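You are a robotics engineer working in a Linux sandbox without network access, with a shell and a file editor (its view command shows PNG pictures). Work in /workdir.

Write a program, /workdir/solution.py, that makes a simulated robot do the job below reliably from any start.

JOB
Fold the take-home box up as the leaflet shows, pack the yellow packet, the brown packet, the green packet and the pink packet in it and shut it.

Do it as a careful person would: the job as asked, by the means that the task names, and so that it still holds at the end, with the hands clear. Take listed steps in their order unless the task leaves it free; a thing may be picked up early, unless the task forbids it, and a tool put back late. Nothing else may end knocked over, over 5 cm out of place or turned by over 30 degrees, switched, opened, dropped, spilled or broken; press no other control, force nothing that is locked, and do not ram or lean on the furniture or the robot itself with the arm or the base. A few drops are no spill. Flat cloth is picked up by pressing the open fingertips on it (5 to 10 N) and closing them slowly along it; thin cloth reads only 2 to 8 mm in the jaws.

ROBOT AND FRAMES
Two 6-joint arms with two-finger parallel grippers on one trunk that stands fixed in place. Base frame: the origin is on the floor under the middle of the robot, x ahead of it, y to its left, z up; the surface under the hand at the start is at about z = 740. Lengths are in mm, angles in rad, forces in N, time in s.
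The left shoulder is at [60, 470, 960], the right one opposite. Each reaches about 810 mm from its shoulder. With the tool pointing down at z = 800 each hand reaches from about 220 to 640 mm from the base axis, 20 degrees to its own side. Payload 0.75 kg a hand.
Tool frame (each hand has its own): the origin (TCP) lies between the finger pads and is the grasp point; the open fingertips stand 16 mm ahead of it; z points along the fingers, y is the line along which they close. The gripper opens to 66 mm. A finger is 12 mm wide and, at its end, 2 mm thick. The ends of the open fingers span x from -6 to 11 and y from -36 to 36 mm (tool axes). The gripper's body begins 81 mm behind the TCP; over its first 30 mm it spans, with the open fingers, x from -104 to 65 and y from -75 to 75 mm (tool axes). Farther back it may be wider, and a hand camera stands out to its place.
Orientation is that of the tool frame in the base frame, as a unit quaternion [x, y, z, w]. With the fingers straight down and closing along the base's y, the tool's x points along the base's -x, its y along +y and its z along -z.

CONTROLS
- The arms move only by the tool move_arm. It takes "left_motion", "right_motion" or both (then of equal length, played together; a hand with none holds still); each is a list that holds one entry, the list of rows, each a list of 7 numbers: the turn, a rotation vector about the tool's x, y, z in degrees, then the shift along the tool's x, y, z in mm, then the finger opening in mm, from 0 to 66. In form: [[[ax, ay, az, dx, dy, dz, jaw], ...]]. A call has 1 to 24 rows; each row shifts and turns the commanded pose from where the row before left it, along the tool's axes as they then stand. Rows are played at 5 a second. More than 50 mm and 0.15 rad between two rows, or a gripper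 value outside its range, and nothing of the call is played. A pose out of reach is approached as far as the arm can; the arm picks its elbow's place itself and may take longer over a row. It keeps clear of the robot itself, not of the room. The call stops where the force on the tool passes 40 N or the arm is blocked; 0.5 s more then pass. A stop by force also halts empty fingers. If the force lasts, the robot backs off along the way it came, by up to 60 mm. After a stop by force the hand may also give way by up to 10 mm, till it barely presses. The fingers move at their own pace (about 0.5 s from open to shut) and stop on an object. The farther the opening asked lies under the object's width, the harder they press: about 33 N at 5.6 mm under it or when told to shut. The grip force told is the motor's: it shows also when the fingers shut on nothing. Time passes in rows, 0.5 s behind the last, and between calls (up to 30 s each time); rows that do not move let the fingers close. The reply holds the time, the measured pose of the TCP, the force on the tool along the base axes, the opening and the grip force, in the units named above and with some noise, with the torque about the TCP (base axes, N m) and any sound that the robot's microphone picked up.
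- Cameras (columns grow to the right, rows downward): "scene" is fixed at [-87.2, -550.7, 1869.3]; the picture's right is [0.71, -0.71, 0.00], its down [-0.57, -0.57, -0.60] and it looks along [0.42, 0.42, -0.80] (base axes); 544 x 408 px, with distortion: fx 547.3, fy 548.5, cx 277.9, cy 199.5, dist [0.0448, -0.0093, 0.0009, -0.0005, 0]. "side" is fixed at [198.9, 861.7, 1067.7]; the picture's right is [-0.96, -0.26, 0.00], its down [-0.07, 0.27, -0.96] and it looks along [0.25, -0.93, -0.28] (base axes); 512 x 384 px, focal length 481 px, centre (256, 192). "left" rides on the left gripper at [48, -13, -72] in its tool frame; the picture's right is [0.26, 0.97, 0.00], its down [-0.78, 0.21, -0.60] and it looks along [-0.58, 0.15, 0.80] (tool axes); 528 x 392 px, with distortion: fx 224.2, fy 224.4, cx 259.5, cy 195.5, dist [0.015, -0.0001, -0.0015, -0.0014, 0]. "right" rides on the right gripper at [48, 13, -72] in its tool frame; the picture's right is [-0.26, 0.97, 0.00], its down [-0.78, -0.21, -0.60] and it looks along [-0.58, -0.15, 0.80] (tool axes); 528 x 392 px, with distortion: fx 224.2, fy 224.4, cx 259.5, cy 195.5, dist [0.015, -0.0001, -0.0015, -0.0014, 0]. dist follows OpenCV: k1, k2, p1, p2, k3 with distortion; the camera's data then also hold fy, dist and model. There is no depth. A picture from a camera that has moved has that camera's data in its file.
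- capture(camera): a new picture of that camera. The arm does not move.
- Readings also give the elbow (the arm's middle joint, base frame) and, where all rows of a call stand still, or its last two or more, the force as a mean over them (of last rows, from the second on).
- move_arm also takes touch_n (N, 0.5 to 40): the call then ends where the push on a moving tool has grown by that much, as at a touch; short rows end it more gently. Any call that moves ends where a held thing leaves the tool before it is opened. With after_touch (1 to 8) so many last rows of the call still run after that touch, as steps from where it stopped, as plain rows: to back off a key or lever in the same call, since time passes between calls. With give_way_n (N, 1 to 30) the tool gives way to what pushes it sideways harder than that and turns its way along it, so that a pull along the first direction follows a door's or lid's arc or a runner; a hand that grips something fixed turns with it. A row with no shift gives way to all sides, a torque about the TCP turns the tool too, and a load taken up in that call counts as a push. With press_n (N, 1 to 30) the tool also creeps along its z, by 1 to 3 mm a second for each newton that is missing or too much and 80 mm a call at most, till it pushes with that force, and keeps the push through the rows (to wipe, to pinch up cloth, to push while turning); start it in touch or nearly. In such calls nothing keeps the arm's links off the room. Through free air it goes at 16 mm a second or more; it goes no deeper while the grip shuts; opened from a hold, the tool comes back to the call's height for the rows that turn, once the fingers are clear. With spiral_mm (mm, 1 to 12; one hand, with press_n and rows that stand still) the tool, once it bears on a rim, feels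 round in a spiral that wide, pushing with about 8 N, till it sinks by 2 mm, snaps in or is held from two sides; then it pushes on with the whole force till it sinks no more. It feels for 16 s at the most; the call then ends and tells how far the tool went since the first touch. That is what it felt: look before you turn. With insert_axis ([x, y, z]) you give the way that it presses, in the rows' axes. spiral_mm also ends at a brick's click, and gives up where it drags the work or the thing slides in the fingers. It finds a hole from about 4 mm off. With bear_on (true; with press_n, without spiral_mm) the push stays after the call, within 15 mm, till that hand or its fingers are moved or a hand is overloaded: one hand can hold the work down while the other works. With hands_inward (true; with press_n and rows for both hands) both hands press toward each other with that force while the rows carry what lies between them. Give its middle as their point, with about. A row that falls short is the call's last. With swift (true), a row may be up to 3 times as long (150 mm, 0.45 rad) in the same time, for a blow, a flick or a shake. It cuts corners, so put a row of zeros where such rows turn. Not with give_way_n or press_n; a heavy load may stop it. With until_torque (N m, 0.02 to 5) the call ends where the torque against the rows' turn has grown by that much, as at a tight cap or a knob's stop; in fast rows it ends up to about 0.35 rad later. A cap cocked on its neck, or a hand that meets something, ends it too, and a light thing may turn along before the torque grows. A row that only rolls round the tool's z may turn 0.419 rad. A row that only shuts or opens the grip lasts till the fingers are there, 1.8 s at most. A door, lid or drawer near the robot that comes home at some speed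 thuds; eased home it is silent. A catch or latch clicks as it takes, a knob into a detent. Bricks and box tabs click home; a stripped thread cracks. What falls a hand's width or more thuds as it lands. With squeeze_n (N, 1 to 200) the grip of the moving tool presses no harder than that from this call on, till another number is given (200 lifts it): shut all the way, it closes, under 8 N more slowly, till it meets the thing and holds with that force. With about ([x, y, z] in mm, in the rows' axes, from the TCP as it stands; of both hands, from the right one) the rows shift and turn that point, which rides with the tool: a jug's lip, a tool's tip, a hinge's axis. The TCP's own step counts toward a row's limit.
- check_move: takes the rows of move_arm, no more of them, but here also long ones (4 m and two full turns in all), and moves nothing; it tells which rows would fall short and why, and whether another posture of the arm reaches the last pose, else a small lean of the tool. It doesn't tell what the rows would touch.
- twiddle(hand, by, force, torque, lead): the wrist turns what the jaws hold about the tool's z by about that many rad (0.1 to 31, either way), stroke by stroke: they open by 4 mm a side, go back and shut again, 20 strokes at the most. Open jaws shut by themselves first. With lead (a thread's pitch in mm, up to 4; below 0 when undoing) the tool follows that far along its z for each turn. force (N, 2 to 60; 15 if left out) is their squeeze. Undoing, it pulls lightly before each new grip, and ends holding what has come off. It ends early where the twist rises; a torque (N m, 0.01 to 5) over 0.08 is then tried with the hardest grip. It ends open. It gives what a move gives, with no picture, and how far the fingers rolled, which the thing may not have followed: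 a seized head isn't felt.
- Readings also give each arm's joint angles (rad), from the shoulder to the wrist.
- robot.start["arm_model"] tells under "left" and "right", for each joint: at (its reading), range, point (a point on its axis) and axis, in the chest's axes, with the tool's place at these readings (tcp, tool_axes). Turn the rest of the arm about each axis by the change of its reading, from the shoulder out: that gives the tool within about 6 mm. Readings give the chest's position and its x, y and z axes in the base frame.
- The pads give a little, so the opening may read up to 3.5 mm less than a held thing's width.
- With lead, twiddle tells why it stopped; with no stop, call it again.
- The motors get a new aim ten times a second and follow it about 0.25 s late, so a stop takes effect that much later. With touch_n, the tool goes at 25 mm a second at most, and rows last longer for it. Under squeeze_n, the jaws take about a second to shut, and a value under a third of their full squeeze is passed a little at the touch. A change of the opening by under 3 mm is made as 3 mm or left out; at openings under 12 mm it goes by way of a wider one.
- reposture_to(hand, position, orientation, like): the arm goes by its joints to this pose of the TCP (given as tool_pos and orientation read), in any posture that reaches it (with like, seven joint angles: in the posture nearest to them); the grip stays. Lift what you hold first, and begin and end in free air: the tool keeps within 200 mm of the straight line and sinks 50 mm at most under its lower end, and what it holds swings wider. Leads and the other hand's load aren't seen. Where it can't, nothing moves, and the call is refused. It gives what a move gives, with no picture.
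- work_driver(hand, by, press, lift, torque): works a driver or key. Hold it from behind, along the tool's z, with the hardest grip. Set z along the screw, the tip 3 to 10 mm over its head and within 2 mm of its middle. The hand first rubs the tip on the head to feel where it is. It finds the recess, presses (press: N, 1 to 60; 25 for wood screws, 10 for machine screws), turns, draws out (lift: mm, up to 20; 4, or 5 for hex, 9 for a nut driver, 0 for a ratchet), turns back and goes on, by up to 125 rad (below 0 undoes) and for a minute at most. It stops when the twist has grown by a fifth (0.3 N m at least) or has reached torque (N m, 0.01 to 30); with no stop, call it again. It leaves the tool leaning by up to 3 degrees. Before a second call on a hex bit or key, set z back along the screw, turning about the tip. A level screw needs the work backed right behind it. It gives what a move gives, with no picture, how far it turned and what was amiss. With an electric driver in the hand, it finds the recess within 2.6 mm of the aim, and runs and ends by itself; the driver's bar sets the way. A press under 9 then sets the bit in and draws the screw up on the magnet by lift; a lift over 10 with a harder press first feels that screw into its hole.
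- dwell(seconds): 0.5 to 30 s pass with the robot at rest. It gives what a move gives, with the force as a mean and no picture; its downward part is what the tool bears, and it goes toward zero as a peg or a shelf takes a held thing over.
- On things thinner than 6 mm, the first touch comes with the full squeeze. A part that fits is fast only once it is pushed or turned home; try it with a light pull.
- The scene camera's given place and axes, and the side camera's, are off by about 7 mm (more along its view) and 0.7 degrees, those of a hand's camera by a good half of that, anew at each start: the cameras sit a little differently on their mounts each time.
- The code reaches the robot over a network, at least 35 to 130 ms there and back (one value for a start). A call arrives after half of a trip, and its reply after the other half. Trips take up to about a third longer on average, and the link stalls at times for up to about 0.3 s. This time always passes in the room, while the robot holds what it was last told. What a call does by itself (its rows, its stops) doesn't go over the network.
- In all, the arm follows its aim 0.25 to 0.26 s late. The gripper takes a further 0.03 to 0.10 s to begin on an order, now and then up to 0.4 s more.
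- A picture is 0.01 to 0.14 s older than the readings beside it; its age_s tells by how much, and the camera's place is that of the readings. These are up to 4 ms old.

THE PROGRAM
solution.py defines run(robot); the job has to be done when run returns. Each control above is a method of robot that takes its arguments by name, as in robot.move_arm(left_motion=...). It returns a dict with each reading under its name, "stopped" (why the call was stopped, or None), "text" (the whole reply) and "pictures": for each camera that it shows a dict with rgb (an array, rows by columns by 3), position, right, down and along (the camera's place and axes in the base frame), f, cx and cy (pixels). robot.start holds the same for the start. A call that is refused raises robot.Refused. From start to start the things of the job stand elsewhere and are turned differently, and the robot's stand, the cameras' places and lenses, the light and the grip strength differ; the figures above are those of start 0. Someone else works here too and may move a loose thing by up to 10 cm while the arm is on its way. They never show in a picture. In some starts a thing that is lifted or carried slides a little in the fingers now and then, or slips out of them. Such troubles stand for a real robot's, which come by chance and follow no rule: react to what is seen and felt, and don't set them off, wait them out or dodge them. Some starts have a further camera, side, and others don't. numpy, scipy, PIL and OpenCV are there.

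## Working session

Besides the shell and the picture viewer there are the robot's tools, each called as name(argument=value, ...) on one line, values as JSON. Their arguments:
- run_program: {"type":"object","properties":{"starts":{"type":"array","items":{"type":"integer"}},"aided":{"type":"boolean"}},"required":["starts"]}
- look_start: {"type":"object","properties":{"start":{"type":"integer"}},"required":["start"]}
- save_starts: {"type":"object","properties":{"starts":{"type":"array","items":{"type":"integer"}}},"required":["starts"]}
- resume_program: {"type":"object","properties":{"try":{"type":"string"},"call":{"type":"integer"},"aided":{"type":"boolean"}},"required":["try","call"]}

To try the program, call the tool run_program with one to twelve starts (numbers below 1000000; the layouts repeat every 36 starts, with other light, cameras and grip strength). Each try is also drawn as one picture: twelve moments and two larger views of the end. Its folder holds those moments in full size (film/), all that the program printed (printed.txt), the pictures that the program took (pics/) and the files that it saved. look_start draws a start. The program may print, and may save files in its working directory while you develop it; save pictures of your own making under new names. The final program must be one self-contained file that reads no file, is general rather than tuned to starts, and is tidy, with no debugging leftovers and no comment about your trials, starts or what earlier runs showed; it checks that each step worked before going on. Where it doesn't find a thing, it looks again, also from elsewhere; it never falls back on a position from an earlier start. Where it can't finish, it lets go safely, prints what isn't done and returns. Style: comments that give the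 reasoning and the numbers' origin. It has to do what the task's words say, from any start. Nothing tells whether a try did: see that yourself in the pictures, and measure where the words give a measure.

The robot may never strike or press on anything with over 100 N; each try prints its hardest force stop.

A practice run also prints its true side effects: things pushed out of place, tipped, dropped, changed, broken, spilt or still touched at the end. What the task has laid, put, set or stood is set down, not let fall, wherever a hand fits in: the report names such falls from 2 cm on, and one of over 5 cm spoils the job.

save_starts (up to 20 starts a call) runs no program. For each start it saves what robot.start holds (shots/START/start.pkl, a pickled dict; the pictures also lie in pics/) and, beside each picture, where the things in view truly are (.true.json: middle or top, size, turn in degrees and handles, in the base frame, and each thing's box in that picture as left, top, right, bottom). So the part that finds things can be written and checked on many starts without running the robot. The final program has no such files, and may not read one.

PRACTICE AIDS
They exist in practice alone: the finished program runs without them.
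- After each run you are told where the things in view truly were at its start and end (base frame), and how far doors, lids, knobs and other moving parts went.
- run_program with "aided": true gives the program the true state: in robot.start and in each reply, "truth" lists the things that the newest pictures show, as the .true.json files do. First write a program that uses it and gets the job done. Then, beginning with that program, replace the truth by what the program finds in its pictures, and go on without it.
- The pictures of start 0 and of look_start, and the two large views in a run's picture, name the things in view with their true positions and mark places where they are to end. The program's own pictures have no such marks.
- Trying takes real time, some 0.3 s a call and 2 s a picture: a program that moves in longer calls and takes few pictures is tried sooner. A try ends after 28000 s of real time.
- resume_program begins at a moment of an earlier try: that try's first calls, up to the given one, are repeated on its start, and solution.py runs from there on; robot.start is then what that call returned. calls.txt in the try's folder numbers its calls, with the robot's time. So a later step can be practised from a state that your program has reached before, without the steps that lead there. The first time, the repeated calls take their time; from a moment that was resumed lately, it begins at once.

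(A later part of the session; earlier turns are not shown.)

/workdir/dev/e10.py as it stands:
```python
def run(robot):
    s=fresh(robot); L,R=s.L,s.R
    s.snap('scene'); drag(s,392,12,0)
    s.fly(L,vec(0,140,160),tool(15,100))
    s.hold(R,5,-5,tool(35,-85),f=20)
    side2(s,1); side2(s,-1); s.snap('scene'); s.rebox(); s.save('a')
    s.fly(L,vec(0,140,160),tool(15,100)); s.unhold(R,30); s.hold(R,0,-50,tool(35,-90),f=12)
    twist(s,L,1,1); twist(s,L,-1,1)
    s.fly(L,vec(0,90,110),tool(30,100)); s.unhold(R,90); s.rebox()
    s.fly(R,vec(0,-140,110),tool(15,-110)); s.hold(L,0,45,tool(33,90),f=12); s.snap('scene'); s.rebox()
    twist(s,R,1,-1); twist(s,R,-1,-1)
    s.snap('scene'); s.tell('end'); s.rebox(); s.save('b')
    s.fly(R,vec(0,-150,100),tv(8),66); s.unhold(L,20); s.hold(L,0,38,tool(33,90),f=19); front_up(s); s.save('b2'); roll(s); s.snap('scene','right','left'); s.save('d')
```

run_program(starts=[20,3,18,9], aided=true)

```text
start 20: the program ran to its end; ended at 469 s after 281 calls; force stops 1, the hardest at 40 N; side effects: none; picture: runs/049_start20/film.png
truly, at the start (base frame, mm): take-home box middle [392.0, 44.0, 741.0], turned 4.0 degrees; packet middle [287.0, -279.0, 752.0], turned 111.0 degrees; take-home box inside top [392.0, 46.0, 743.0], turned 4.0 degrees; packet middle [634.0, -286.0, 752.0], turned 125.0 degrees; packet middle [405.0, -251.0, 752.0], turned 139.0 degrees; packet middle [524.0, -243.0, 752.0], turned -102.0 degrees; take-home box left side middle [279.0, 36.0, 741.0], turned to 0.0 degrees (shut 90.0, open 0.0); take-home box back wall middle [385.0, 152.0, 741.0], turned to -0.0 degrees (shut 90.0, open 0.0); take-home box left back ear middle [272.0, 144.0, 741.0], turned to 0.0 degrees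 (shut 90.0, open 0.0); take-home box inner wall middle [403.0, -113.0, 741.0], turned to 0.0 degrees (shut 90.0, open 0.0); take-home box front wall middle [400.0, -64.0, 741.0], turned to -0.0 degrees (shut 90.0, open 0.0); take-home box left front ear middle [287.0, -74.0, 741.0], turned to -0.0 degrees (shut 90.0, open 0.0); take-home box right side middle [505.0, 52.0, 741.0], turned to 0.0 degrees (shut 90.0, open 0.0); take-home box wall top middle [401.0, -89.0, 741.0], turned to -0.0 degrees (shut 90.0, open 0.0); take-home box right back ear middle [498.0, 159.0, 741.0], turned to 0.0 degrees (shut 90.0, open 0.0); take-home box lid middle [378.0, 255.0, 741.0], turned to 0.0 degrees (shut 90.0, open 0.0)
truly, at the end (base frame, mm): take-home box middle [377.0, 9.0, 742.0], turned 1.0 degrees; packet middle [287.0, -279.0, 752.0], turned 111.0 degrees; take-home box inside top [377.0, 10.0, 743.0], turned 1.0 degrees; packet middle [634.0, -286.0, 752.0], turned 125.0 degrees; packet middle [396.0, -253.0, 752.0], turned 179.0 degrees; packet middle [524.0, -243.0, 752.0], turned -102.0 degrees; take-home box inner wall middle [378.0, -95.0, 792.0], turned to 34.0 degrees (shut 90.0, open 0.0); take-home box wall top middle [379.0, -109.0, 774.0], turned to 57.0 degrees (shut 90.0, open 0.0); take-home box lid flap middle [372.0, 319.0, 742.0], turned to 0.0 degrees (shut 90.0, open 0.0); take-home box front wall middle [378.0, -94.0, 756.0], turned to 41.6 degrees (shut 90.0, open 0.0); take-home box right front ear middle [442.0, -75.0, 763.0], turned to 86.7 degrees (shut 90.0, open 0.0); take-home box lid middle [374.0, 220.0, 741.0], turned to 0.0 degrees (shut 90.0, open 0.0); take-home box left front ear middle [314.0, -77.0, 763.0], turned to 86.7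 degrees (shut 90.0, open 0.0); take-home box left lid wing middle [270.0, 221.0, 742.0], turned to 0.0 degrees (shut 90.0, open 0.0); take-home box right lid wing middle [477.0, 224.0, 742.0], turned to 0.1 degrees (shut 90.0, open 0.0); take-home box back wall middle [375.0, 117.0, 742.0], turned to -0.0 degrees (shut 90.0, open 0.0)
truly, parts that move: take-home box left side turns from 90 (shut) to 0 (open) degrees: 0 at the start, 0 to 159.5 on the way, 90.3 at the end; take-home box back wall turns from 90 (shut) to 0 (open) degrees: -0 at the start, -0.5 to 0.2 on the way, -0 at the end; take-home box left back ear turns from 90 (shut) to 0 (open) degrees: 0 at the start, -74.6 to 150.3 on the way, 85.3 at the end; take-home box inner wall turns from 90 (shut) to 0 (open) degrees: 0 at the start, -0.4 to 60.8 on the way, 34 at the end; take-home box front wall turns from 90 (shut) to 0 (open) degrees: -0 at the start, -0 to 90.7 on the way, 41.6 at the end; take-home box left front ear turns from 90 (shut) to 0 (open) degrees: -0 at the start, -74.7 to 144.5 on the way, 86.7 at the end; take-home box right side turns from 90 (shut) to 0 (open) degrees: 0 at the start, 0 to 161.1 on the way, 90.4 at the end; take-home box wall top turns from 90 (shut) to 0 (open) degrees: -0 at the start, -0.6 to 97.8 on the way, 57 at the end
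Trouble when trying to fold the front wall: stopped in row 2 (right hand): the force on the tool passed its limit at 40 N (the readings are from after the stop); the commanded pose is now the measured one
too many
STOPPED by hook
calls 281 t469 steps 18 last: fold the front wall | T[377 9 1] ns=90 nfe=87 nbe=85 fs=90 ffe=87 fbe=84 fw=42 wt=57 iw=34

start 3: the program ran to its end; ended at 632 s after 363 calls; force stops 2, the hardest at 41 N; side effects: none; picture: runs/049_start3/film.png
truly, at the start (base frame, mm): take-home box middle [365.0, 58.0, 742.0], turned -2.0 degrees; packet middle [273.0, -216.0, 752.0], turned -79.0 degrees; take-home box inside top [365.0, 60.0, 743.0], turned -2.0 degrees; packet middle [385.0, -184.0, 752.0], turned -80.0 degrees; packet middle [472.0, -220.0, 752.0], turned -82.0 degrees; packet middle [602.0, -143.0, 752.0], turned 8.0 degrees; take-home box back wall middle [369.0, 166.0, 742.0], turned to -0.1 degrees (shut 90.0, open 0.0); take-home box left side middle [252.0, 63.0, 742.0], turned to -0.0 degrees (shut 90.0, open 0.0); take-home box left back ear middle [256.0, 170.0, 742.0], turned to 0.0 degrees (shut 90.0, open 0.0); take-home box right side middle [478.0, 54.0, 742.0], turned to -0.0 degrees (shut 90.0, open 0.0); take-home box front wall middle [361.0, -50.0, 742.0], turned to -0.0 degrees (shut 90.0, open 0.0); take-home box right back ear middle [482.0, 161.0, 742.0], turned to 0.0 degrees (shut 90.0, open 0.0); take-home box wall top middle [360.0, -75.0, 742.0], turned to 0.0 degrees (shut 90.0, open 0.0); take-home box left front ear middle [248.0, -48.0, 742.0], turned to -0.0 degrees (shut 90.0, open 0.0); take-home box lid middle [373.0, 269.0, 741.0], turned to 0.1 degrees (shut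 90.0, open 0.0); take-home box inner wall middle [359.0, -99.0, 742.0], turned to 0.0 degrees (shut 90.0, open 0.0)
truly, at the end (base frame, mm): take-home box middle [368.0, -31.0, 742.0], turned -8.0 degrees; packet middle [326.0, -246.0, 752.0], turned 135.0 degrees; take-home box inside top [368.0, -30.0, 743.0], turned -8.0 degrees; packet middle [519.0, -243.0, 752.0], turned 61.0 degrees; packet middle [462.0, -229.0, 752.0], turned 61.0 degrees; packet middle [631.0, -261.0, 752.0], turned 29.0 degrees; take-home box wall top middle [353.0, -143.0, 779.0], turned to 55.2 degrees (shut 90.0, open 0.0); take-home box inner wall middle [356.0, -121.0, 788.0], turned to 56.4 degrees (shut 90.0, open 0.0); take-home box right front ear middle [420.0, -123.0, 763.0], turned to 87.6 degrees (shut 90.0, open 0.0); take-home box front wall middle [355.0, -130.0, 758.0], turned to 51.6 degrees (shut 90.0, open 0.0); take-home box lid flap middle [409.0, 276.0, 742.0], turned to 0.1 degrees (shut 90.0, open 0.0); take-home box left front ear middle [293.0, -106.0, 763.0], turned to 87.6 degrees (shut 90.0, open 0.0); take-home box left lid wing middle [294.0, 195.0, 742.0], turned to 0.3 degrees (shut 90.0, open 0.0); take-home box lid middle [396.0, 178.0, 741.0], turned to 0.0 degrees (shut 90.0, open 0.0); take-home box right side middle [458.0, -43.0, 763.0], turned to 90.6 degrees (shut 90.0, open 0.0); take-home box right lid wing middle [499.0, 167.0, 742.0], turned to 0.2 degrees (shut 90.0, open 0.0)
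truly, parts that move: take-home box back wall turns from 90 (shut) to 0 (open) degrees: -0.1 at the start, -0.9 to 1.5 on the way, -0 at the end; take-home box left side turns from 90 (shut) to 0 (open) degrees: -0 at the start, -0 to 159.5 on the way, 90.6 at the end; take-home box left back ear turns from 90 (shut) to 0 (open) degrees: 0 at the start, -74.4 to 149.4 on the way, 84.5 at the end; take-home box right side turns from 90 (shut) to 0 (open) degrees: -0 at the start, -0 to 160.5 on the way, 90.6 at the end; take-home box front wall turns from 90 (shut) to 0 (open) degrees: -0 at the start, -0 to 90.6 on the way, 51.6 at the end; take-home box right back ear turns from 90 (shut) to 0 (open) degrees: 0 at the start, -77.5 to 149.7 on the way, 84.4 at the end; take-home box wall top turns from 90 (shut) to 0 (open) degrees: 0 at the start, 0 to 97.9 on the way, 55.2 at the end; take-home box left front ear turns from 90 (shut) to 0 (open) degrees: -0 at the start, -74.4 to 149 on the way, 87.6 at the end
Trouble when trying to fold the near back ear in: stopped in row 12 (left hand): the arm was blocked (hand on the robot's body); the commanded pose is now the measured one
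Trouble when trying to fold the front wall: stopped in row 5 (left hand): the force on the tool passed its limit at 40 N (the readings are from after the stop); the commanded pose is now the measured one
Trouble when trying to fold the front wall: stopped in row 2 (right hand): the force on the tool passed its limit at 41 N (the readings are from after the stop); the commanded pose is now the measured one
too many
STOPPED by hook
calls 363 t631 steps 22 last: fold the front wall | T[368 -31 -8] ns=91 nfe=88 nbe=84 fs=91 ffe=88 fbe=84 fw=52 wt=55 iw=56

start 18: the program ran to its end; ended at 453 s after 268 calls; force stops 0; side effects: take home box is still touched; picture: runs/049_start18/film.png
truly, at the start (base frame, mm): take-home box middle [384.0, -4.0, 741.0], turned -4.0 degrees; packet middle [295.0, -275.0, 752.0], turned -87.0 degrees; take-home box inside top [384.0, -2.0, 743.0], turned -4.0 degrees; packet middle [611.0, -213.0, 752.0], turned 65.0 degrees; packet middle [407.0, -200.0, 754.0], turned 147.0 degrees; packet middle [518.0, -262.0, 752.0], turned -101.0 degrees; take-home box back wall middle [392.0, 104.0, 741.0], turned to 0.0 degrees (shut 90.0, open 0.0); take-home box left back ear middle [279.0, 112.0, 741.0], turned to 0.0 degrees (shut 90.0, open 0.0); take-home box left side middle [271.0, 5.0, 741.0], turned to 0.0 degrees (shut 90.0, open 0.0); take-home box lid middle [400.0, 207.0, 741.0], turned to 0.0 degrees (shut 90.0, open 0.0); take-home box right back ear middle [504.0, 95.0, 741.0], turned to 0.0 degrees (shut 90.0, open 0.0); take-home box left lid wing middle [297.0, 217.0, 741.0], turned to 0.0 degrees (shut 90.0, open 0.0); take-home box inner wall middle [372.0, -161.0, 741.0], turned to -0.0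 degrees (shut 90.0, open 0.0); take-home box right side middle [497.0, -13.0, 741.0], turned to 0.0 degrees (shut 90.0, open 0.0); take-home box front wall middle [376.0, -112.0, 741.0], turned to -0.0 degrees (shut 90.0, open 0.0); take-home box wall top middle [374.0, -137.0, 741.0], turned to -0.0 degrees (shut 90.0, open 0.0)
truly, at the end (base frame, mm): take-home box middle [378.0, -4.0, 741.0], turned -3.0 degrees; packet middle [295.0, -275.0, 752.0], turned -87.0 degrees; take-home box inside top [378.0, -2.0, 743.0], turned -3.0 degrees; packet middle [611.0, -213.0, 752.0], turned 65.0 degrees; packet middle [406.0, -230.0, 752.0], turned -178.0 degrees; packet middle [518.0, -262.0, 752.0], turned -101.0 degrees; take-home box back wall middle [384.0, 104.0, 742.0], turned to 0.3 degrees (shut 90.0, open 0.0); take-home box right back ear middle [451.0, 78.0, 764.0], turned to 85.3 degrees (shut 90.0, open 0.0); take-home box left back ear middle [314.0, 85.0, 765.0], turned to 84.9 degrees (shut 90.0, open 0.0); take-home box inner wall middle [370.0, -142.0, 790.0], turned to 1.2 degrees (shut 90.0, open 0.0); take-home box wall top middle [371.0, -125.0, 772.0], turned to 7.3 degrees (shut 90.0, open 0.0); take-home box right side middle [470.0, -9.0, 763.0], turned to 87.7 degrees (shut 90.0, open 0.0); take-home box left side middle [285.0, 1.0, 763.0], turned to 85.9 degrees (shut 90.0, open 0.0); take-home box front wall middle [372.0, -107.0, 755.0], turned to 40.1 degrees (shut 90.0, open 0.0); take-home box right front ear middle [439.0, -92.0, 764.0], turned to 85.6 degrees (shut 90.0, open 0.0); take-home box left front ear middle [307.0, -86.0, 765.0], turned to 84.1 degrees (shut 90.0, open 0.0)
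truly, parts that move: take-home box back wall turns from 90 (shut) to 0 (open) degrees: 0 at the start, -0.9 to 0.5 on the way, 0.3 at the end; take-home box left back ear turns from 90 (shut) to 0 (open) degrees: 0 at the start, -69.6 to 149.3 on the way, 84.9 at the end; take-home box left side turns from 90 (shut) to 0 (open) degrees: 0 at the start, 0 to 158 on the way, 85.9 at the end; take-home box lid turns from 90 (shut) to 0 (open) degrees: 0 at the start, -0.1 to 0 on the way, -0.1 at the end; take-home box right back ear turns from 90 (shut) to 0 (open) degrees: 0 at the start, -78.2 to 149.9 on the way, 85.3 at the end; take-home box left lid wing turns from 90 (shut) to 0 (open) degrees: 0 at the start, 0 to 0 on the way, 0 at the end; take-home box inner wall turns from 90 (shut) to 0 (open) degrees: -0 at the start, -0.3 to 13.7 on the way, 1.2 at the end; take-home box right side turns from 90 (shut) to 0 (open) degrees: 0 at the start, 0 to 160.7 on the way, 87.7 at the end
too many
STOPPED by hook
calls 268 t453 steps 17 last: fold the front wall | T[378 -4 -3] ns=86 nfe=84 nbe=85 fs=88 ffe=86 fbe=85 fw=40 wt=7 iw=1

start 9: the program ran to its end; ended at 478 s after 295 calls; force stops 0; side effects: take home box is still touched; picture: runs/049_start9/film.png
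truly, at the start (base frame, mm): take-home box middle [374.0, 64.0, 741.0], turned 9.0 degrees; packet middle [311.0, -146.0, 754.0], turned -93.0 degrees; take-home box inside top [374.0, 65.0, 743.0], turned 9.0 degrees; packet middle [568.0, -7.0, 752.0], turned -79.0 degrees; packet middle [409.0, -226.0, 752.0], turned -79.0 degrees; packet middle [551.0, -269.0, 752.0], turned -17.0 degrees; take-home box left side middle [263.0, 45.0, 741.0], turned to 0.0 degrees (shut 90.0, open 0.0); take-home box left front ear middle [281.0, -64.0, 741.0], turned to -0.0 degrees (shut 90.0, open 0.0); take-home box left back ear middle [246.0, 151.0, 741.0], turned to 0.0 degrees (shut 90.0, open 0.0); take-home box front wall middle [392.0, -43.0, 741.0], turned to -0.0 degrees (shut 90.0, open 0.0); take-home box inner wall middle [400.0, -92.0, 741.0], turned to 0.0 degrees (shut 90.0, open 0.0); take-home box wall top middle [396.0, -68.0, 741.0], turned to 0.0 degrees (shut 90.0, open 0.0); take-home box back wall middle [357.0, 171.0, 741.0], turned to 0.0 degrees (shut 90.0, open 0.0); take-home box right side middle [486.0, 82.0, 741.0], turned to -0.0 degrees (shut 90.0, open 0.0); take-home box right front ear middle [504.0, -27.0, 741.0], turned to -0.0 degrees (shut 90.0, open 0.0); take-home box left lid wing middle [237.0, 258.0, 741.0], turned to 0.0 degrees (shut 90.0, open 0.0)
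truly, at the end (base frame, mm): take-home box middle [381.0, 11.0, 741.0], turned 5.0 degrees; packet middle [283.0, -217.0, 752.0], turned 119.0 degrees; take-home box inside top [380.0, 12.0, 743.0], turned 5.0 degrees; packet middle [568.0, -7.0, 752.0], turned -79.0 degrees; packet middle [416.0, -223.0, 752.0], turned 14.0 degrees; packet middle [551.0, -269.0, 752.0], turned -17.0 degrees; take-home box back wall middle [371.0, 118.0, 742.0], turned to 0.2 degrees (shut 90.0, open 0.0); take-home box right back ear middle [441.0, 102.0, 764.0], turned to 84.7 degrees (shut 90.0, open 0.0); take-home box left back ear middle [305.0, 90.0, 764.0], turned to 84.7 degrees (shut 90.0, open 0.0); take-home box inner wall middle [393.0, -127.0, 790.0], turned to 1.3 degrees (shut 90.0, open 0.0); take-home box wall top middle [391.0, -111.0, 772.0], turned to 6.0 degrees (shut 90.0, open 0.0); take-home box right side middle [473.0, 19.0, 763.0], turned to 87.5 degrees (shut 90.0, open 0.0); take-home box left side middle [288.0, 2.0, 763.0], turned to 86.6 degrees (shut 90.0, open 0.0); take-home box front wall middle [390.0, -92.0, 756.0], turned to 40.3 degrees (shut 90.0, open 0.0); take-home box right front ear middle [453.0, -69.0, 764.0], turned to 85.7 degrees (shut 90.0, open 0.0); take-home box left front ear middle [323.0, -81.0, 765.0], turned to 84.7 degrees (shut 90.0, open 0.0)
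truly, parts that move: take-home box left side turns from 90 (shut) to 0 (open) degrees: 0 at the start, 0 to 157.9 on the way, 86.6 at the end; take-home box left front ear turns from 90 (shut) to 0 (open) degrees: -0 at the start, -69.4 to 149.2 on the way, 84.7 at the end; take-home box left back ear turns from 90 (shut) to 0 (open) degrees: 0 at the start, -69.3 to 149.4 on the way, 84.7 at the end; take-home box front wall turns from 90 (shut) to 0 (open) degrees: -0 at the start, -0 to 90.6 on the way, 40.3 at the end; take-home box inner wall turns from 90 (shut) to 0 (open) degrees: 0 at the start, -1.2 to 13.9 on the way, 1.3 at the end; take-home box wall top turns from 90 (shut) to 0 (open) degrees: 0 at the start, 0 to 18.6 on the way, 6 at the end; take-home box back wall turns from 90 (shut) to 0 (open) degrees: 0 at the start, -0.3 to 0.7 on the way, 0.2 at the end; take-home box right side turns from 90 (shut) to 0 (open) degrees: -0 at the start, -0 to 160.6 on the way, 87.5 at the end
too many
STOPPED by hook
calls 295 t478 steps 19 last: fold the front wall | T[381 11 5] ns=87 nfe=85 nbe=85 fs=88 ffe=86 fbe=85 fw=40 wt=6 iw=1
```

```bash
cd /workdir; for s in 20 3 18 9; do echo == $s; grep -E "STEP|LOOK|GAP|MISS|!!|>>" runs/049_start$s/log.txt | cut -c1-190 | sed -n '/far side up/,$p' | sed 's/|.*//' | grep -v "^STEP.*side up" | head -60; done
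```

```text
== 20
  LOOK 65 q=0.82 cpu0.1 [377.2 1.4 0.2] err[-1.8 -2.6 -0.1]  
  LOOK 78 q=0.85 cpu0.2 [376.6 0.8 0.4] err[-1.4 -3.2 0.1] fs=17 
  LOOK 93 q=0.84 cpu0.6 [376.4 1.3 0.7] err[-1.6 -2.7 -0.2] fs=93 ffe=-42 fbe=-42 
  LOOK 107 q=0.86 cpu0.1 [377.5 0.9 0.3] err[-1.5 -2.1 -0.0] ns=25 fs=93 ffe=-43 fbe=-42 
  LOOK 120 q=0.82 cpu0.4 [376.6 0.1 0.0] err[-2.4 -1.9 -0.3] ns=93 nfe=-38 nbe=-20(-39)* fs=91 ffe=-43 fbe=-41 
STEP call 120 t183 fold the far back ear in 
  LOOK 128 q=0.79 cpu0.2 [377.8 0.1 0.1] err[-1.2 -2.9 0.1] ns=91 nfe=-39 nbe=-20? fs=93 ffe=-44 fbe=-41 
  LOOK 142 q=0.74 cpu0.3 [377.5 0.4 0.2] err[-1.5 -2.6 -0.1] ns=90 nfe=-39 nbe=-20(-39)* fs=90(87) ffe=-44 fbe=84 
STEP call 142 t223 fold the near back ear in 
  LOOK 155 q=0.80 cpu0.3 [377.1 -0.3 0.3] err[-0.9 -2.3 0.0] ns=88 nfe=-40 nbe=85 fs=87 ffe=-44(-42) fbe=84 
STEP call 155 t252 fold the far front ear in 
  LOOK 164 q=0.84 cpu0.1 [377.2 0.6 0.3] err[-0.8 -2.4 -0.3] ns=89 nfe=-39 nbe=85 fs=89 ffe=-43 fbe=84 
  LOOK 178 q=0.81 cpu0.4 [376.3 1.6 0.2] err[-0.7 -2.4 -0.1] ns=89 nfe=-39 nbe=85 fs=90 ffe=85 fbe=83 
STEP call 178 t295 fold the near front ear in 
     MISS 183 right 29 [302 -51 769]
  LOOK 194 q=0.79 cpu0.2 [375.8 2.1 0.2] err[-1.2 -2.9 -0.1] ns=87 nfe=83 nbe=85 fs=90 ffe=85 fbe=82 
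STEP call 194 t338 fold the front wall 
  LOOK 202 q=0.78 cpu0.1 [375.8 2.2 0.2] err[-1.2 -2.8 -0.1] ns=86 nfe=83 nbe=85 fs=90 ffe=85 fbe=82(84) 
  LOOK 215 q=0.79 cpu0.3 [375.8 3.1 0.4] err[-1.2 -2.9 0.1] ns=86 nfe=83 nbe=85 fs=90 ffe=85 fbe=81(84) fw=7 
STEP call 215 t366 fold the front wall 
  LOOK 228 q=0.78 cpu0.3 [375.9 3.4 0.6] err[-1.1 -2.6 -0.1] ns=86 nfe=83 nbe=85 fs=90 ffe=85 fbe=81(84) fw=13 
STEP call 228 t387 fold the front wall 
  LOOK 236 q=0.79 cpu0.4 [375.7 4.7 0.5] err[-1.3 -1.3 -0.1] ns=85 nfe=82 nbe=84 fs=88 ffe=87 fbe=82(84) fw=47 iw=-4(1) 
STEP call 236 t403 fold the front wall 
  LOOK 264 q=0.81 cpu0.5 [375.1 4.9 0.5] err[-0.9 -2.1 -0.1] ns=90 nfe=83(87) nbe=83 fs=90 ffe=87 fbe=81(84) fw=52 wt=71(57)* iw=15(34)* 
STEP call 264 t442 fold the front wall 
     !! 271 stopped in row 2 (right hand): the force on the tool passed its limit at 40 N (the readings are from after the stop); the commanded pose is now the measured one ['stopped in row 
>> Trouble when trying to fold the front wall: stopped in row 2 (right hand): the force on the tool passed its limit at 40 N (the readings are from after the stop); the commanded pose is now
  LOOK 281 q=0.74 cpu0.5 [375.8 5.9 0.7] err[-1.2 -3.1 0.0] ns=91? nfe=83(87) nbe=83? fs=89? ffe=88 fbe=81? fw=49(42)* wt=7(57)* iw=94(34)* 
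STEP call 281 t469 fold the front wall 
>> too many
>> STOPPED by hook
>> calls 281 t469 steps 18 last: fold the front wall 
== 3
  LOOK 117 q=0.84 cpu0.2 [373.9 3.9 -1.4] err[2.9 5.9 0.4]  
  LOOK 130 q=0.83 cpu0.2 [373.9 2.9 -1.2] err[3.9 4.9 1.0] fs=16(21) 
  LOOK 144 q=0.83 cpu0.4 [373.1 2.5 -0.8] err[4.1 5.5 0.8] fs=92 ffe=-37(-40) fbe=-37(-40) 
  LOOK 158 q=0.82 cpu0.2 [374.3 1.9 -0.7] err[4.3 4.9 0.8] ns=33 fs=92 ffe=-37(-40) fbe=-37(-40) 
  LOOK 171 q=0.80 cpu0.5 [374.4 1.6 -0.8] err[4.4 5.6 0.8] ns=90 nfe=-39 nbe=-40 fs=92 ffe=-37(-40) fbe=-36(-40) 
STEP call 171 t280 fold the far back ear in 
  LOOK 179 q=0.73 cpu0.1 [373.3 1.0 -1.1] err[3.3 4.0 0.4] ns=90 nfe=-40 nbe=-38 fs=91 ffe=-37(-40) fbe=-37? 
  LOOK 193 q=0.76 cpu0.3 [374.2 0.2 -0.7] err[4.2 4.2 0.9] ns=90 nfe=-39 nbe=-37? fs=87 ffe=-37(-40) fbe=84 
STEP call 193 t320 fold the near back ear in 
     !! 199 None ['left hand out of reach, approached as far as the arm can: row 19 (row 19: joint 6 at its end (1 is at the shoulder); short by 3.0 mm and 0.105 rad)']
     !! 200 None ['left hand out of reach, approached as far as the arm can: row 1 (row 1: joint 6 at its end (1 is at the shoulder); short by 4.0 mm and 0.122 rad)']
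     !! 202 stopped in row 12 (left hand): the arm was blocked (hand on the robot's body); the commanded pose is now the measured one ["stopped in row 12 (left hand): the arm was blocked (ha
>> Trouble when trying to fold the near back ear in: stopped in row 12 (left hand): the arm was blocked (hand on the robot's body); the commanded pose is now the measured one
  LOOK 214 q=0.76 cpu0.3 [386.0 -8.6 -6.9] err[4.0 4.4 0.3] ns=87? nfe=-40(-37) nbe=-39(-36) fs=86? ffe=-39 fbe=83? 
STEP call 214 t374 fold the near back ear in 
  LOOK 221 q=0.72 cpu0.2 [385.4 -8.1 -6.9] err[3.4 4.9 0.6] ns=83 nfe=-41(-37) nbe=-39(-36) fs=87 ffe=-38 fbe=84 
     MISS 222 left 22 [285 116 823]
     MISS 223 left 23 [285 116 768]
     MISS 224 left 23 [285 116 768]
  LOOK 234 q=0.78 cpu0.3 [386.6 -8.8 -6.8] err[4.6 4.2 0.7] ns=88 nfe=-41(-37) nbe=84 fs=87 ffe=-37(-40) fbe=84 
STEP call 234 t410 fold the far front ear in 
  LOOK 243 q=0.81 cpu0.1 [386.2 -8.8 -6.9] err[3.2 5.2 0.7] ns=90 nfe=-40(-37) nbe=83 fs=88 ffe=-40 fbe=84 
  LOOK 257 q=0.72 cpu0.3 [385.8 -9.4 -7.0] err[3.8 4.6 0.8] ns=90 nfe=-39 nbe=82(85) fs=88 ffe=89(86) fbe=84 
STEP call 257 t455 fold the near front ear in 
  LOOK 273 q=0.70 cpu0.3 [385.7 -9.2 -6.8] err[3.7 4.8 0.5] ns=89 nfe=86 nbe=81(85) fs=88 ffe=90(86) fbe=83 
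STEP call 273 t497 fold the front wall 
  LOOK 281 q=0.70 cpu0.2 [385.9 -8.7 -6.8] err[3.9 4.3 0.4] ns=89 nfe=86 nbe=80(85) fs=88 ffe=90(86) fbe=83 
  LOOK 294 q=0.73 cpu0.3 [385.7 -7.5 -6.5] err[3.7 4.5 0.4] ns=89 nfe=86 nbe=81(85) fs=89 ffe=89(86) fbe=83 fw=8(4) wt=0(6) iw=-7(-0) 
STEP call 294 t524 fold the front wall 
  LOOK 307 q=0.73 cpu0.3 [386.2 -6.3 -6.4] err[4.2 4.7 0.5] ns=89 nfe=85 nbe=81(85) fs=89 ffe=89(86) fbe=83 fw=14(10) wt=0(7)* iw=-4(0) 
STEP call 307 t545 fold the front wall 
  LOOK 315 q=0.74 cpu0.3 [385.8 -5.6 -6.3] err[3.8 5.4 0.6] ns=89 nfe=85 nbe=82(85) fs=88 ffe=88 fbe=83 fw=46 wt=0(8)* iw=4(1) 
STEP call 315 t561 fold the front wall 
     !! 329 stopped in row 5 (left hand): the force on the tool passed its limit at 40 N (the readings are from after the stop); the commanded pose is now the measured one ['stopped in row 5
>> Trouble when trying to fold the front wall: stopped in row 5 (left hand): the force on the tool passed its limit at 40 N (the readings are from after the stop); the commanded pose is now 
  LOOK 339 q=0.71 cpu1.0 [371.9 -30.6 -7.2] err[2.9 3.4 0.4] ns=91 nfe=85(87) nbe=83? fs=91 ffe=88 fbe=82? fw=61(52)* wt=34(55)* iw=85(63)* 
STEP call 339 t597 fold the front wall 
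  LOOK 346 q=0.72 cpu0.2 [371.4 -29.7 -7.2] err[3.4 4.3 0.6] ns=92 nfe=85(87) nbe=82(84) fs=91 ffe=88 fbe=82 fw=59(52)* wt=33(55)* iw=85(63)* 
     !! 353 stopped in row 2 (right hand): the force on the tool passed its limit at 41 N (the readings are from after the stop); the commanded pose is now the measured one ['stopped in row 
>> Trouble when trying to fold the front wall: stopped in row 2 (right hand): the force on the tool passed its limit at 41 N (the readings are from after the stop); the commanded pose is now
  LOOK 363 q=0.73 cpu0.4 [371.1 -26.6 -7.0] err[3.1 4.4 0.6] ns=91? nfe=85(88) nbe=83? fs=91 ffe=88 fbe=82? fw=52 wt=80(55)* iw=32(56)* 
STEP call 363 t631 fold the front wall 
>> too many
>> STOPPED by hook
>> calls 363 t631 steps 22 last: fold the front wall 
== 18
  LOOK 51 q=0.82 cpu0.2 [385.2 -4.7 -4.1] err[1.2 -0.7 0.3]  
     MISS 54 left 13 [496 -2 747]
  LOOK 64 q=0.85 cpu0.2 [384.1 -5.8 -3.8] err[2.1 -0.8 0.3] fs=17 
  LOOK 78 q=0.80 cpu0.6 [383.7 -5.8 -3.6] err[1.7 -0.8 0.5] fs=92 ffe=-42 fbe=-41 
  LOOK 92 q=0.81 cpu0.2 [383.4 -5.9 -3.8] err[1.4 0.1 0.3] ns=20(25) fs=91 ffe=-42 fbe=-41 
  LOOK 106 q=0.79 cpu0.6 [383.2 -6.1 -4.0] err[1.2 -0.1 0.1] ns=92 nfe=-14(-35)* nbe=-23(-35)* fs=91 ffe=-42 fbe=-41 
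STEP call 106 t171 fold the far back ear in 
  LOOK 114 q=0.70 cpu0.1 [384.1 -6.1 -3.8] err[1.1 -1.1 0.3] ns=92 nfe=-14(-35)* nbe=-23(-35)* fs=92 ffe=-42 fbe=-41? 
  LOOK 128 q=0.69 cpu0.3 [384.1 -5.4 -3.0] err[2.1 -0.4 0.4] ns=91 nfe=-14(-35)* nbe=-23(-35)* fs=91(87) ffe=-42 fbe=85 
STEP call 128 t212 fold the near back ear in 
  LOOK 141 q=0.73 cpu0.2 [384.2 -6.4 -3.0] err[2.2 -0.4 0.4] ns=89 nfe=-14(-35)* nbe=85 fs=87 ffe=-42 fbe=85 
STEP call 141 t242 fold the far front ear in 
  LOOK 150 q=0.81 cpu0.2 [383.1 -6.0 -3.2] err[2.1 -0.0 0.6] ns=91 nfe=-14(-35)* nbe=85 fs=87 ffe=-41 fbe=85 
  LOOK 164 q=0.78 cpu0.2 [383.2 -6.1 -3.1] err[2.2 -0.1 0.4] ns=90 nfe=-14(-35)* nbe=85 fs=89 ffe=87 fbe=84 
STEP call 164 t288 fold the near front ear in 
  LOOK 177 q=0.76 cpu0.3 [382.6 -6.0 -3.0] err[1.6 0.0 0.4] ns=88 nfe=86 nbe=85 fs=88 ffe=87 fbe=84 
STEP call 177 t317 fold the front wall 
  LOOK 185 q=0.78 cpu0.2 [382.6 -5.7 -3.0] err[2.6 -0.7 0.4] ns=88 nfe=85 nbe=85 fs=89 ffe=87 fbe=84 
  LOOK 198 q=0.79 cpu0.3 [382.0 -3.8 -2.8] err[3.0 0.2 0.7] ns=87 nfe=85 nbe=85 fs=89 ffe=86 fbe=84 fw=7(4) wt=0(6) 
STEP call 198 t346 fold the front wall 
  LOOK 206 q=0.80 cpu0.3 [381.5 -2.9 -2.8] err[2.5 0.1 0.3] ns=87 nfe=85 nbe=85 fs=88 ffe=86 fbe=84 fw=46(44) wt=0(7)* 
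STEP call 206 t362 fold the front wall 
  LOOK 234 q=0.64 cpu0.4 [380.9 -2.1 -2.8] err[1.9 -0.1 0.4] ns=87 nfe=85 nbe=85 fs=87 ffe=86 fbe=84 fw=61(51)* wt=95(8)* iw=96(1)* 
STEP call 234 t402 fold the front wall 
  LOOK 251 q=0.61 cpu0.5 [380.2 -2.5 -2.8] err[2.2 0.5 0.3] ns=87 nfe=85 nbe=85 fs=87 ffe=86 fbe=84 fw=86(40)* wt=95(7)* iw=93(1)* 
STEP call 251 t427 fold the front wall 
  LOOK 268 q=0.62 cpu0.5 [379.4 -3.7 -2.8] err[1.4 0.3 0.3] ns=87 nfe=87(84) nbe=84 fs=86 ffe=86 fbe=84 fw=54(40)* wt=95(7)* iw=97(1)* 
STEP call 268 t453 fold the front wall 
>> too many
>> STOPPED by hook
>> calls 268 t453 steps 17 last: fold the front wall 
== 9
  LOOK 78 q=0.74 cpu0.2 [380.6 6.0 3.6] err[-3.4 -5.0 -0.2]  
  LOOK 91 q=0.84 cpu0.2 [380.9 6.7 3.9] err[-2.1 -3.3 0.1] fs=14(20) 
  LOOK 106 q=0.85 cpu0.4 [380.4 6.5 4.0] err[-2.6 -2.5 -0.1] fs=93 ffe=-21(-41)* fbe=-35(-41) 
  LOOK 120 q=0.85 cpu0.2 [379.6 6.0 3.9] err[-3.4 -3.0 -0.1] ns=23 fs=93 ffe=-21(-41)* fbe=-35(-41) 
  LOOK 134 q=0.77 cpu0.5 [379.5 5.7 3.8] err[-3.5 -3.3 0.0] ns=91 nfe=-36 nbe=-31(-35) fs=93 ffe=-21(-41)* fbe=-36(-41) 
STEP call 134 t199 fold the far back ear in 
  LOOK 142 q=0.75 cpu0.2 [379.8 4.0 3.7] err[-3.2 -5.0 -0.1] ns=91 nfe=-36 nbe=-31(-35) fs=93 ffe=-21(-41)* fbe=-36? 
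  LOOK 156 q=0.69 cpu0.3 [379.2 5.1 4.0] err[-3.8 -2.9 -0.0] ns=91 nfe=-37 nbe=-32(-35) fs=89 ffe=-21(-41)* fbe=85 
STEP call 156 t239 fold the near back ear in 
  LOOK 172 q=0.73 cpu0.3 [378.7 4.4 4.1] err[-3.3 -2.6 0.0] ns=88 nfe=-36 nbe=85 fs=87 ffe=-21(-41)* fbe=85 
STEP call 172 t280 fold the far front ear in 
  LOOK 181 q=0.80 cpu0.2 [379.3 3.7 4.0] err[-2.7 -3.3 -0.0] ns=88 nfe=-35 nbe=84 fs=89 ffe=-21(-41)* fbe=85 
  LOOK 195 q=0.79 cpu0.3 [379.4 3.4 4.0] err[-2.6 -3.6 -0.1] ns=88 nfe=-34 nbe=84 fs=90 ffe=87 fbe=85 
STEP call 195 t324 fold the near front ear in 
     MISS 196 right 18 [275 -117 823]
     MISS 197 right 20 [275 -117 768]
     MISS 198 right 20 [275 -117 768]
  LOOK 208 q=0.75 cpu0.3 [379.6 3.3 4.0] err[-2.4 -3.7 -0.4] ns=88 nfe=86 nbe=83 fs=90 ffe=87 fbe=85 
STEP call 208 t352 fold the front wall 
  LOOK 216 q=0.74 cpu0.2 [379.5 3.8 4.0] err[-2.5 -3.2 -0.4] ns=87 nfe=86 nbe=82(85) fs=90 ffe=87 fbe=85 
  LOOK 229 q=0.77 cpu0.3 [379.0 5.5 4.4] err[-2.0 -3.5 -0.3] ns=88 nfe=85 nbe=81(85) fs=89 ffe=87 fbe=85 fw=7 wt=0(3) iw=-3 
STEP call 229 t379 fold the front wall 
  LOOK 242 q=0.78 cpu0.3 [379.0 6.2 4.6] err[-2.0 -3.8 -0.4] ns=88 nfe=85 nbe=81(85) fs=89 ffe=87 fbe=85 fw=13 wt=0(5) iw=-3(0) 
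STEP call 242 t401 fold the front wall 
  LOOK 250 q=0.77 cpu0.4 [378.6 6.9 4.7] err[-2.4 -3.1 -0.4] ns=87 nfe=85 nbe=81(85) fs=89 ffe=88 fbe=85 fw=46 wt=0(6) iw=2 
STEP call 250 t416 fold the front wall 
  LOOK 278 q=0.65 cpu0.5 [379.0 7.6 4.9] err[-2.0 -3.4 -0.1] ns=86 nfe=84 nbe=81(85) fs=89 ffe=88(86) fbe=85 fw=32(51)* wt=95(6)* iw=93(1)* 
STEP call 278 t454 fold the front wall 
  LOOK 295 q=0.64 cpu0.5 [379.2 7.8 4.9] err[-1.8 -3.2 -0.4] ns=84 nfe=84 nbe=81(85) fs=89 ffe=88 fbe=85 fw=81(40)* wt=88(6)* iw=96(1)* 
STEP call 295 t478 fold the front wall 
>> too many
>> STOPPED by hook
>> calls 295 t478 steps 19 last: fold the front wall 
```

```bash
cd /workdir && sed -n '/^STEP call 236/,/^STEP call 281/p' runs/049_start20/log.txt | cut -c1-200 | sed -E 's/(ns|nfe|nbe|fs|fbe|ffe)=[-0-9]+ //g' | head -40; sed -n '/^STEP call 206/,/^STEP call 234/p' runs/049_start18/log.txt | cut -c1-200 | sed -E 's/(ns|nfe|nbe|fs|fbe|ffe)=[-0-9]+ //g'; cat dev/e10.py | sed -n '/def roll/,/^def /p'; grep -n "def " dev/e1[0-3].py
```

```text
STEP call 236 t403 fold the front wall | T[377 6 1] fw=46 wt=1 iw=1
   237  408 roll_front:1708      L[1 32 7]d[1 1 1]F[2 -2 21]w0 R[1 -183 111]d[1 -1 -0]F[4 1 -3]w0 T[377 6 0] fw=45 wt=1 iw=1
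   238  409 roll_front:1709      L[1 32 7]d[1 1 1]F[1 -2 22]w0 R[1 -168 61]d[1 -1 -0]F[-4 -3 1]w0 T[377 6 0] fw=45 wt=1 iw=1
   239  410 roll_front:1714      L[1 32 7]d[1 1 1]F[1 -1 23]w0 R[-2 -88 82]d[-2 2 1]F[-3 -5 2]w0 T[377 6 0] fw=89 wt=4 iw=3
   240  412 roll_front:1726      L[1 32 7]d[1 1 1]F[2 -2 21]w0 R[-2 -79 58]d[-2 1 -0]F[-3 -4 7]w42 T[377 7 0] fw=91 wt=31 iw=13
   241  414 roll_front:1726      L[1 32 7]d[1 1 1]F[2 -2 21]w0 R[-3 -75 36]d[-3 -3 -4]F[-3 -2 5]w43 T[376 7 0] fw=89 wt=87 iw=12
   242  415 roll_front:1726      L[1 32 7]d[1 1 1]F[2 -3 21]w0 R[-2 -74 25]d[-2 0 1]F[-3 -2 7]w31 T[376 7 1] fw=88 wt=98 iw=33
   243  417 roll_front:1728      L[1 32 7]d[1 1 1]F[1 -2 22]w0 R[-0 -70 15]d[-0 2 4]F[-4 -5 5]w36 T[376 7 1] fw=88 wt=98 iw=41
   244  418 roll_front:1730      L[1 32 7]d[1 1 1]F[1 -1 22]w0 R[-0 -72 14]d[-0 3 3]F[3 8 -1]w32 T[376 7 1] fw=88 wt=98 iw=46
   245  420 roll_front:1730      L[1 32 7]d[1 1 1]F[2 -2 22]w0 R[-1 -74 14]d[-1 4 3]F[2 7 0]w28 T[376 7 1] fw=88 wt=98 iw=50
   246  421 roll_front:1730      L[1 32 7]d[1 1 1]F[1 -2 22]w0 R[-1 -76 14]d[-1 5 3]F[5 11 -2]w25 T[376 7 0] fw=88 wt=98 iw=56
   247  422 roll_front:1730      L[1 32 7]d[1 1 1]F[2 -2 21]w0 R[-1 -77 14]d[-1 6 3]F[4 11 0]w22 T[376 6 0] fw=88 wt=98 iw=60
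   248  423 roll_front:1730      L[1 32 7]d[1 1 1]F[2 -3 22]w0 R[-0 -78 15]d[-0 5 4]F[3 11 2]w21 T[376 6 1] fw=88 wt=97 iw=60
   249  425 lock_front:1737      L[1 32 7]d[1 1 1]F[1 -2 22]w0 R[-2 -79 25]d[-2 4 3]F[-1 4 -2]w25 T[376 6 1] fw=88 wt=95 iw=53
   250  427 lock_front:1738      L[1 32 7]d[1 1 1]F[3 -2 19]w0 R[-2 -79 25]d[-2 4 3]F[-3 0 7]w17 T[376 6 1] fw=88 wt=97 iw=60
   251  428 lock_front:1741      L[1 32 7]d[1 1 1]F[2 -4 20]w0 R[-2 -79 25]d[-2 4 5]F[-1 4 14]w17 T[376 6 1] fw=88 wt=97 iw=60
   252  429 lock_front:1741      L[1 32 7]d[1 1 1]F[3 -4 20]w0 R[-2 -80 24]d[-2 3 6]F[-2 4 20]w17 T[376 6 1] fw=88 wt=97 iw=60
   253  430 lock_front:1741      L[1 32 7]d[1 1 1]F[1 -3 20]w0 R[-3 -80 23]d[-3 3 7]F[-3 2 20]w17 T[376 6 1] fw=88 wt=97 iw=60
   254  431 lock_front:1741      L[1 32 7]d[1 1 1]F[1 -3 20]w0 R[-2 -80 24]d[-2 3 10]F[-3 2 23]w17 T[376 7 1] fw=88 wt=97 iw=60
   255  432 lock_front:1741      L[1 32 7]d[1 1 1]F[3 -3 21]w0 R[-2 -80 23]d[-2 3 11]F[-4 -1 23]w17 T[376 7 1] fw=88 wt=97 iw=60
   256  433 lock_front:1741      L[1 32 7]d[1 1 1]F[2 -1 21]w0 R[-2 -79 22]d[-2 4 12]F[-4 -2 23]w18 T[376 7 1] fw=88 wt=97 iw=60
   257  434 lock_front:1746      L[1 32 7]d[1 1 1]F[1 1 24]w0 R[-2 -80 26]d[0 -0 3]F[-2 -3 -7]w17 T[376 6 1] fw=88 wt=97 iw=61
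   258  436 lock_front:1747      L[1 32 7]d[1 1 1]F[1 -1 23]w0 R[-2 -77 29]d[-1 2 3]F[5 7 1]w25 T[376 6 1] fw=87 wt=89 iw=49
   259  437 lock_front:1748      L[1 32 7]d[0 1 1]F[1 0 23]w0 R[-3 -81 60]d[-2 -1 -2]F[-0 -2 -2]w25 T[376 7 1] fw=59 wt=63 iw=36
   260  438 watch:1241           L[1 32 7]d[0 1 1]F[0 -0 22]w0 R[-3 -82 73]d[-2 -3 -2]F[-0 -1 -2]w25 T[376 7 1] fw=50 wt=57 iw=34
   261  442 watch:1242           L[0 33 7]d[0 1 1]F[0 -1 23]w0 R[-1 -85 104]d[-1 2 -1]F[4 3 -1]w66 T[376 7 1] fw=50 wt=57 iw=34
  LOOK 264 q=0.81 cpu0.5 [375.1 4.9 0.5] err[-0.9 -2.1 -0.1] nfe=83(87) fbe=81(84) fw=52 wt=71(57)* iw=15(34)* 
STEP call 264 t442 fold the front wall | T[376 7 1] fw=50 wt=57 iw=34
   265  448 roll_front:1708      L[1 32 7]d[0 1 1]F[0 0 22]w0 R[-1 -182 111]d[-1 -1 -0]F[5 2 -2]w0 T[376 7 1] fw=50 wt=57 iw=34
   266  449 roll_front:1709      L[1 32 7]d[0 1 1]F[1 -1 22]w0 R[-0 -168 62]d[-0 -1 1]F[-3 -2 2]w0 T[376 7 1] fw=50 wt=57 iw=34
   267  450 roll_front:1714      L[1 32 7]d[0 1 1]F[1 -2 22]w0 R[-3 -89 82]d[-3 0 2]F[-3 -4 1]w0 T[376 7 1] fw=50 wt=57 iw=34
   268  452 roll_front:1726      L[1 32 7]d[0 1 1]F[1 -2 22]w0 R[-4 -78 57]d[-4 1 -1]F[-3 -3 7]w41 T[376 7 1] fw=46 wt=80 iw=42
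   269  454 roll_front:1726      L[1 32 7]d[0 1 1]F[3 -2 21]w0 R[-2 -73 50]d[-2 -1 10]F[-12 -13 24]w42 T[376 7 1] fw=46 wt=84 iw=37
   270  455 roll_front:1726      L[1 33 7]d[1 2 1]F[2 -1 23]w0 R[-1 -74 45]d[-1 1 20]F[-17 -19 29]w34 T[377 7 1] fw=48 wt=85 iw=36
     !! 271 stopped in row 2 (right hand): the force on the tool passed its limit at 40 N (the readings are from after the stop); the commanded pose is now the measured one ['stopped in row 2 (right h
   271  456 roll_front:1728      L[1 33 7]d[0 2 1]F[-3 4 7]w0 R[-1 -74 44]d[-1 -2 33]F[-1 -1 8]w32 T[377 7 1] fw=49 wt=85 iw=36
>> Trouble when trying to fold the front wall: stopped in row 2 (right hand): the force on the tool passed its limit at 40 N (the readings are from after the stop); the commanded pose is now the measu
   272  458 withdraw:2002        L[15 19 41]d[14 -12 35]F[-0 0 -2]w0 R[-1 -73 45]d[-0 1 1]F[0 -0 2]w35 T[377 8 1] fw=47 wt=83 iw=38
   273  459 withdraw:2004        L[13 49 81]d[12 -9 33]F[4 -3 -3]w0 R[-1 -73 45]d[-0 1 1]F[0 1 2]w35 T[377 8 1] fw=47 wt=83 iw=38
   274  460 withdraw:2002        L[13 49 82]d[12 -9 34]F[3 -2 -3]w0 R[-1 -72 45]d[-0 2 1]F[-3 -4 1]w45 T[377 8 1] fw=42 wt=81 iw=38
STEP call 206 t362 fold the front wall | T[379 -3 -3] fw=44 wt=7 iw=1
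   207  367 roll_front:1708      L[0 34 6]d[-1 3 -0]F[2 -1 22]w0 R[2 -181 112]d[2 1 0]F[4 2 -1]w0 T[379 -3 -3] fw=44 wt=7 iw=1
   208  368 roll_front:1709      L[0 34 6]d[-1 3 -0]F[1 -1 21]w0 R[-1 -167 61]d[-1 -1 -1]F[-3 -3 2]w0 T[379 -3 -3] fw=44 wt=7 iw=1
   209  370 roll_front:1714      L[0 34 6]d[-1 3 -0]F[2 -0 22]w0 R[-4 -87 80]d[-4 2 0]F[-3 -5 1]w0 T[379 -3 -3] fw=86 wt=10 iw=3
   210  371 roll_front:1726      L[0 34 6]d[-1 3 -0]F[2 -2 20]w0 R[-3 -79 57]d[-3 1 -1]F[-6 -7 10]w41 T[379 -3 -3] fw=80 wt=8 iw=1
   211  374 roll_front:1726      L[0 34 6]d[-1 3 -0]F[1 -0 23]w0 R[-4 -81 29]d[-4 -9 -11]F[-3 -4 0]w42 T[379 -3 -3] fw=63 wt=7 iw=1
   212  375 roll_front:1726      L[0 34 6]d[-1 3 -0]F[0 -1 22]w0 R[-1 -82 17]d[-1 -7 -7]F[-3 -6 2]w32 T[379 -3 -3] fw=73 wt=7 iw=1
   213  377 roll_front:1728      L[0 34 6]d[-1 3 -0]F[2 -0 22]w0 R[2 -76 11]d[2 -4 0]F[-3 -8 2]w35 T[379 -3 -3] fw=79 wt=7 iw=1
   214  378 roll_front:1730      L[0 34 6]d[-1 3 -0]F[1 0 22]w0 R[2 -78 9]d[2 -3 -2]F[6 3 -3]w26 T[379 -3 -3] fw=83 wt=7 iw=1
   215  380 roll_front:1730      L[0 34 6]d[-1 3 -0]F[1 -0 23]w0 R[1 -81 10]d[1 -3 -1]F[5 4 -4]w21 T[379 -3 -3] fw=82 wt=7 iw=1
   216  381 roll_front:1730      L[0 34 6]d[-1 3 -0]F[1 -0 23]w0 R[1 -83 10]d[1 -2 -1]F[2 2 -3]w15 T[379 -3 -3] fw=83 wt=7 iw=1
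   217  382 roll_front:1730      L[0 34 6]d[-1 3 -0]F[2 1 22]w0 R[1 -86 10]d[1 -3 -1]F[2 0 -3]w8 T[379 -3 -3] fw=84 wt=7 iw=1
   218  383 roll_front:1730      L[-0 34 6]d[-2 3 -0]F[-1 4 27]w0 R[1 -87 10]d[1 -4 -1]F[-2 -8 -2]w3 T[379 -3 -3] fw=89 wt=5
   219  385 lock_front:1737      L[-0 34 6]d[-2 3 -0]F[3 -1 24]w0 R[0 -84 21]d[0 -1 -1]F[1 -0 -4]w24 T[379 -3 -3] fw=76 wt=8 iw=1
   220  386 lock_front:1738      L[-0 34 6]d[-2 3 -0]F[1 -1 24]w0 R[1 -86 22]d[1 -3 0]F[4 1 -1]w2 T[379 -3 -3] fw=90 wt=6
   221  387 lock_front:1741      L[0 34 6]d[-1 4 -0]F[4 -2 21]w0 R[2 -86 23]d[2 -3 3]F[0 -3 14]w2 T[379 -3 -3] fw=91 wt=6
   222  388 lock_front:1741      L[0 34 6]d[-1 4 -0]F[3 -2 22]w0 R[2 -85 22]d[2 -2 4]F[-2 -5 17]w2 T[379 -3 -3] fw=91 wt=6
   223  390 lock_front:1741      L[0 34 6]d[-1 4 -0]F[3 -2 23]w0 R[2 -86 21]d[2 -3 5]F[-3 -8 19]w2 T[379 -3 -3] fw=91 wt=6
   224  391 lock_front:1741      L[-0 35 5]d[-1 4 -1]F[2 -2 23]w0 R[2 -85 20]d[2 -2 6]F[-4 -9 19]w2 T[379 -2 -3] fw=91 wt=6
   225  392 lock_front:1741      L[-0 35 5]d[-1 4 -1]F[2 -1 22]w0 R[2 -86 16]d[2 -3 4]F[-1 -5 20]w2 T[379 -2 -3] fw=91 wt=6
   226  393 lock_front:1741      L[-0 35 5]d[-1 4 -1]F[2 0 22]w0 R[2 -87 13]d[2 -4 3]F[-1 -5 19]w2 T[379 -2 -3] fw=90 wt=6
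   227  394 lock_front:1746      L[0 35 6]d[-1 4 -0]F[1 1 24]w0 R[2 -87 12]d[-1 -0 -1]F[-0 3 0]w2 T[379 -2 -3] fw=89 wt=6
   228  395 lock_front:1747      L[0 35 6]d[-1 4 -0]F[2 1 24]w0 R[3 -86 14]d[1 1 2]F[3 4 -2]w25 T[379 -2 -3] fw=73 wt=8 iw=2
   229  396 lock_front:1748      L[0 35 6]d[-1 4 -0]F[1 0 24]w0 R[2 -89 62]d[-0 -2 0]F[-1 -2 -3]w25 T[379 -2 -3] fw=75 wt=8 iw=2
   230  397 watch:1241           L[-0 35 6]d[-2 4 -0]F[1 -0 23]w0 R[2 -89 73]d[1 -3 -2]F[0 -1 -3]w25 T[379 -2 -3] fw=75 wt=9 iw=2
   231  402 watch:1242           L[0 35 6]d[-1 4 -0]F[1 1 22]w0 R[0 -86 106]d[0 1 1]F[4 4 -2]w66 T[379 -2 -3] fw=51 wt=8 iw=1
  LOOK 234 q=0.64 cpu0.4 [380.9 -2.1 -2.8] err[1.9 -0.1 0.4] fw=61(51)* wt=95(8)* iw=96(1)* 
STEP call 234 t402 fold the front wall | T[379 -2 -3] fw=51 wt=8 iw=1
dev/e10.py:1:def run(robot):
dev/e11.py:1:def run(robot):
dev/e12.py:1:def run(robot):
dev/e12.py:3:    def t(tag,r): print(tag,s.at(R)[0].round(1),'w%.1f g%.0f'%(R.width,R.grip),(s.Rb.T@R.force).round(),[s.ang[k] for k in('fw','wt','iw')],'%.1f'%sum(s.ang[k] for k in('fw','wt','iw')),r['stopped'],[l for l in r['text'].split('\n') if 'click' in l])
dev/e13.py:1:def run(robot):
```

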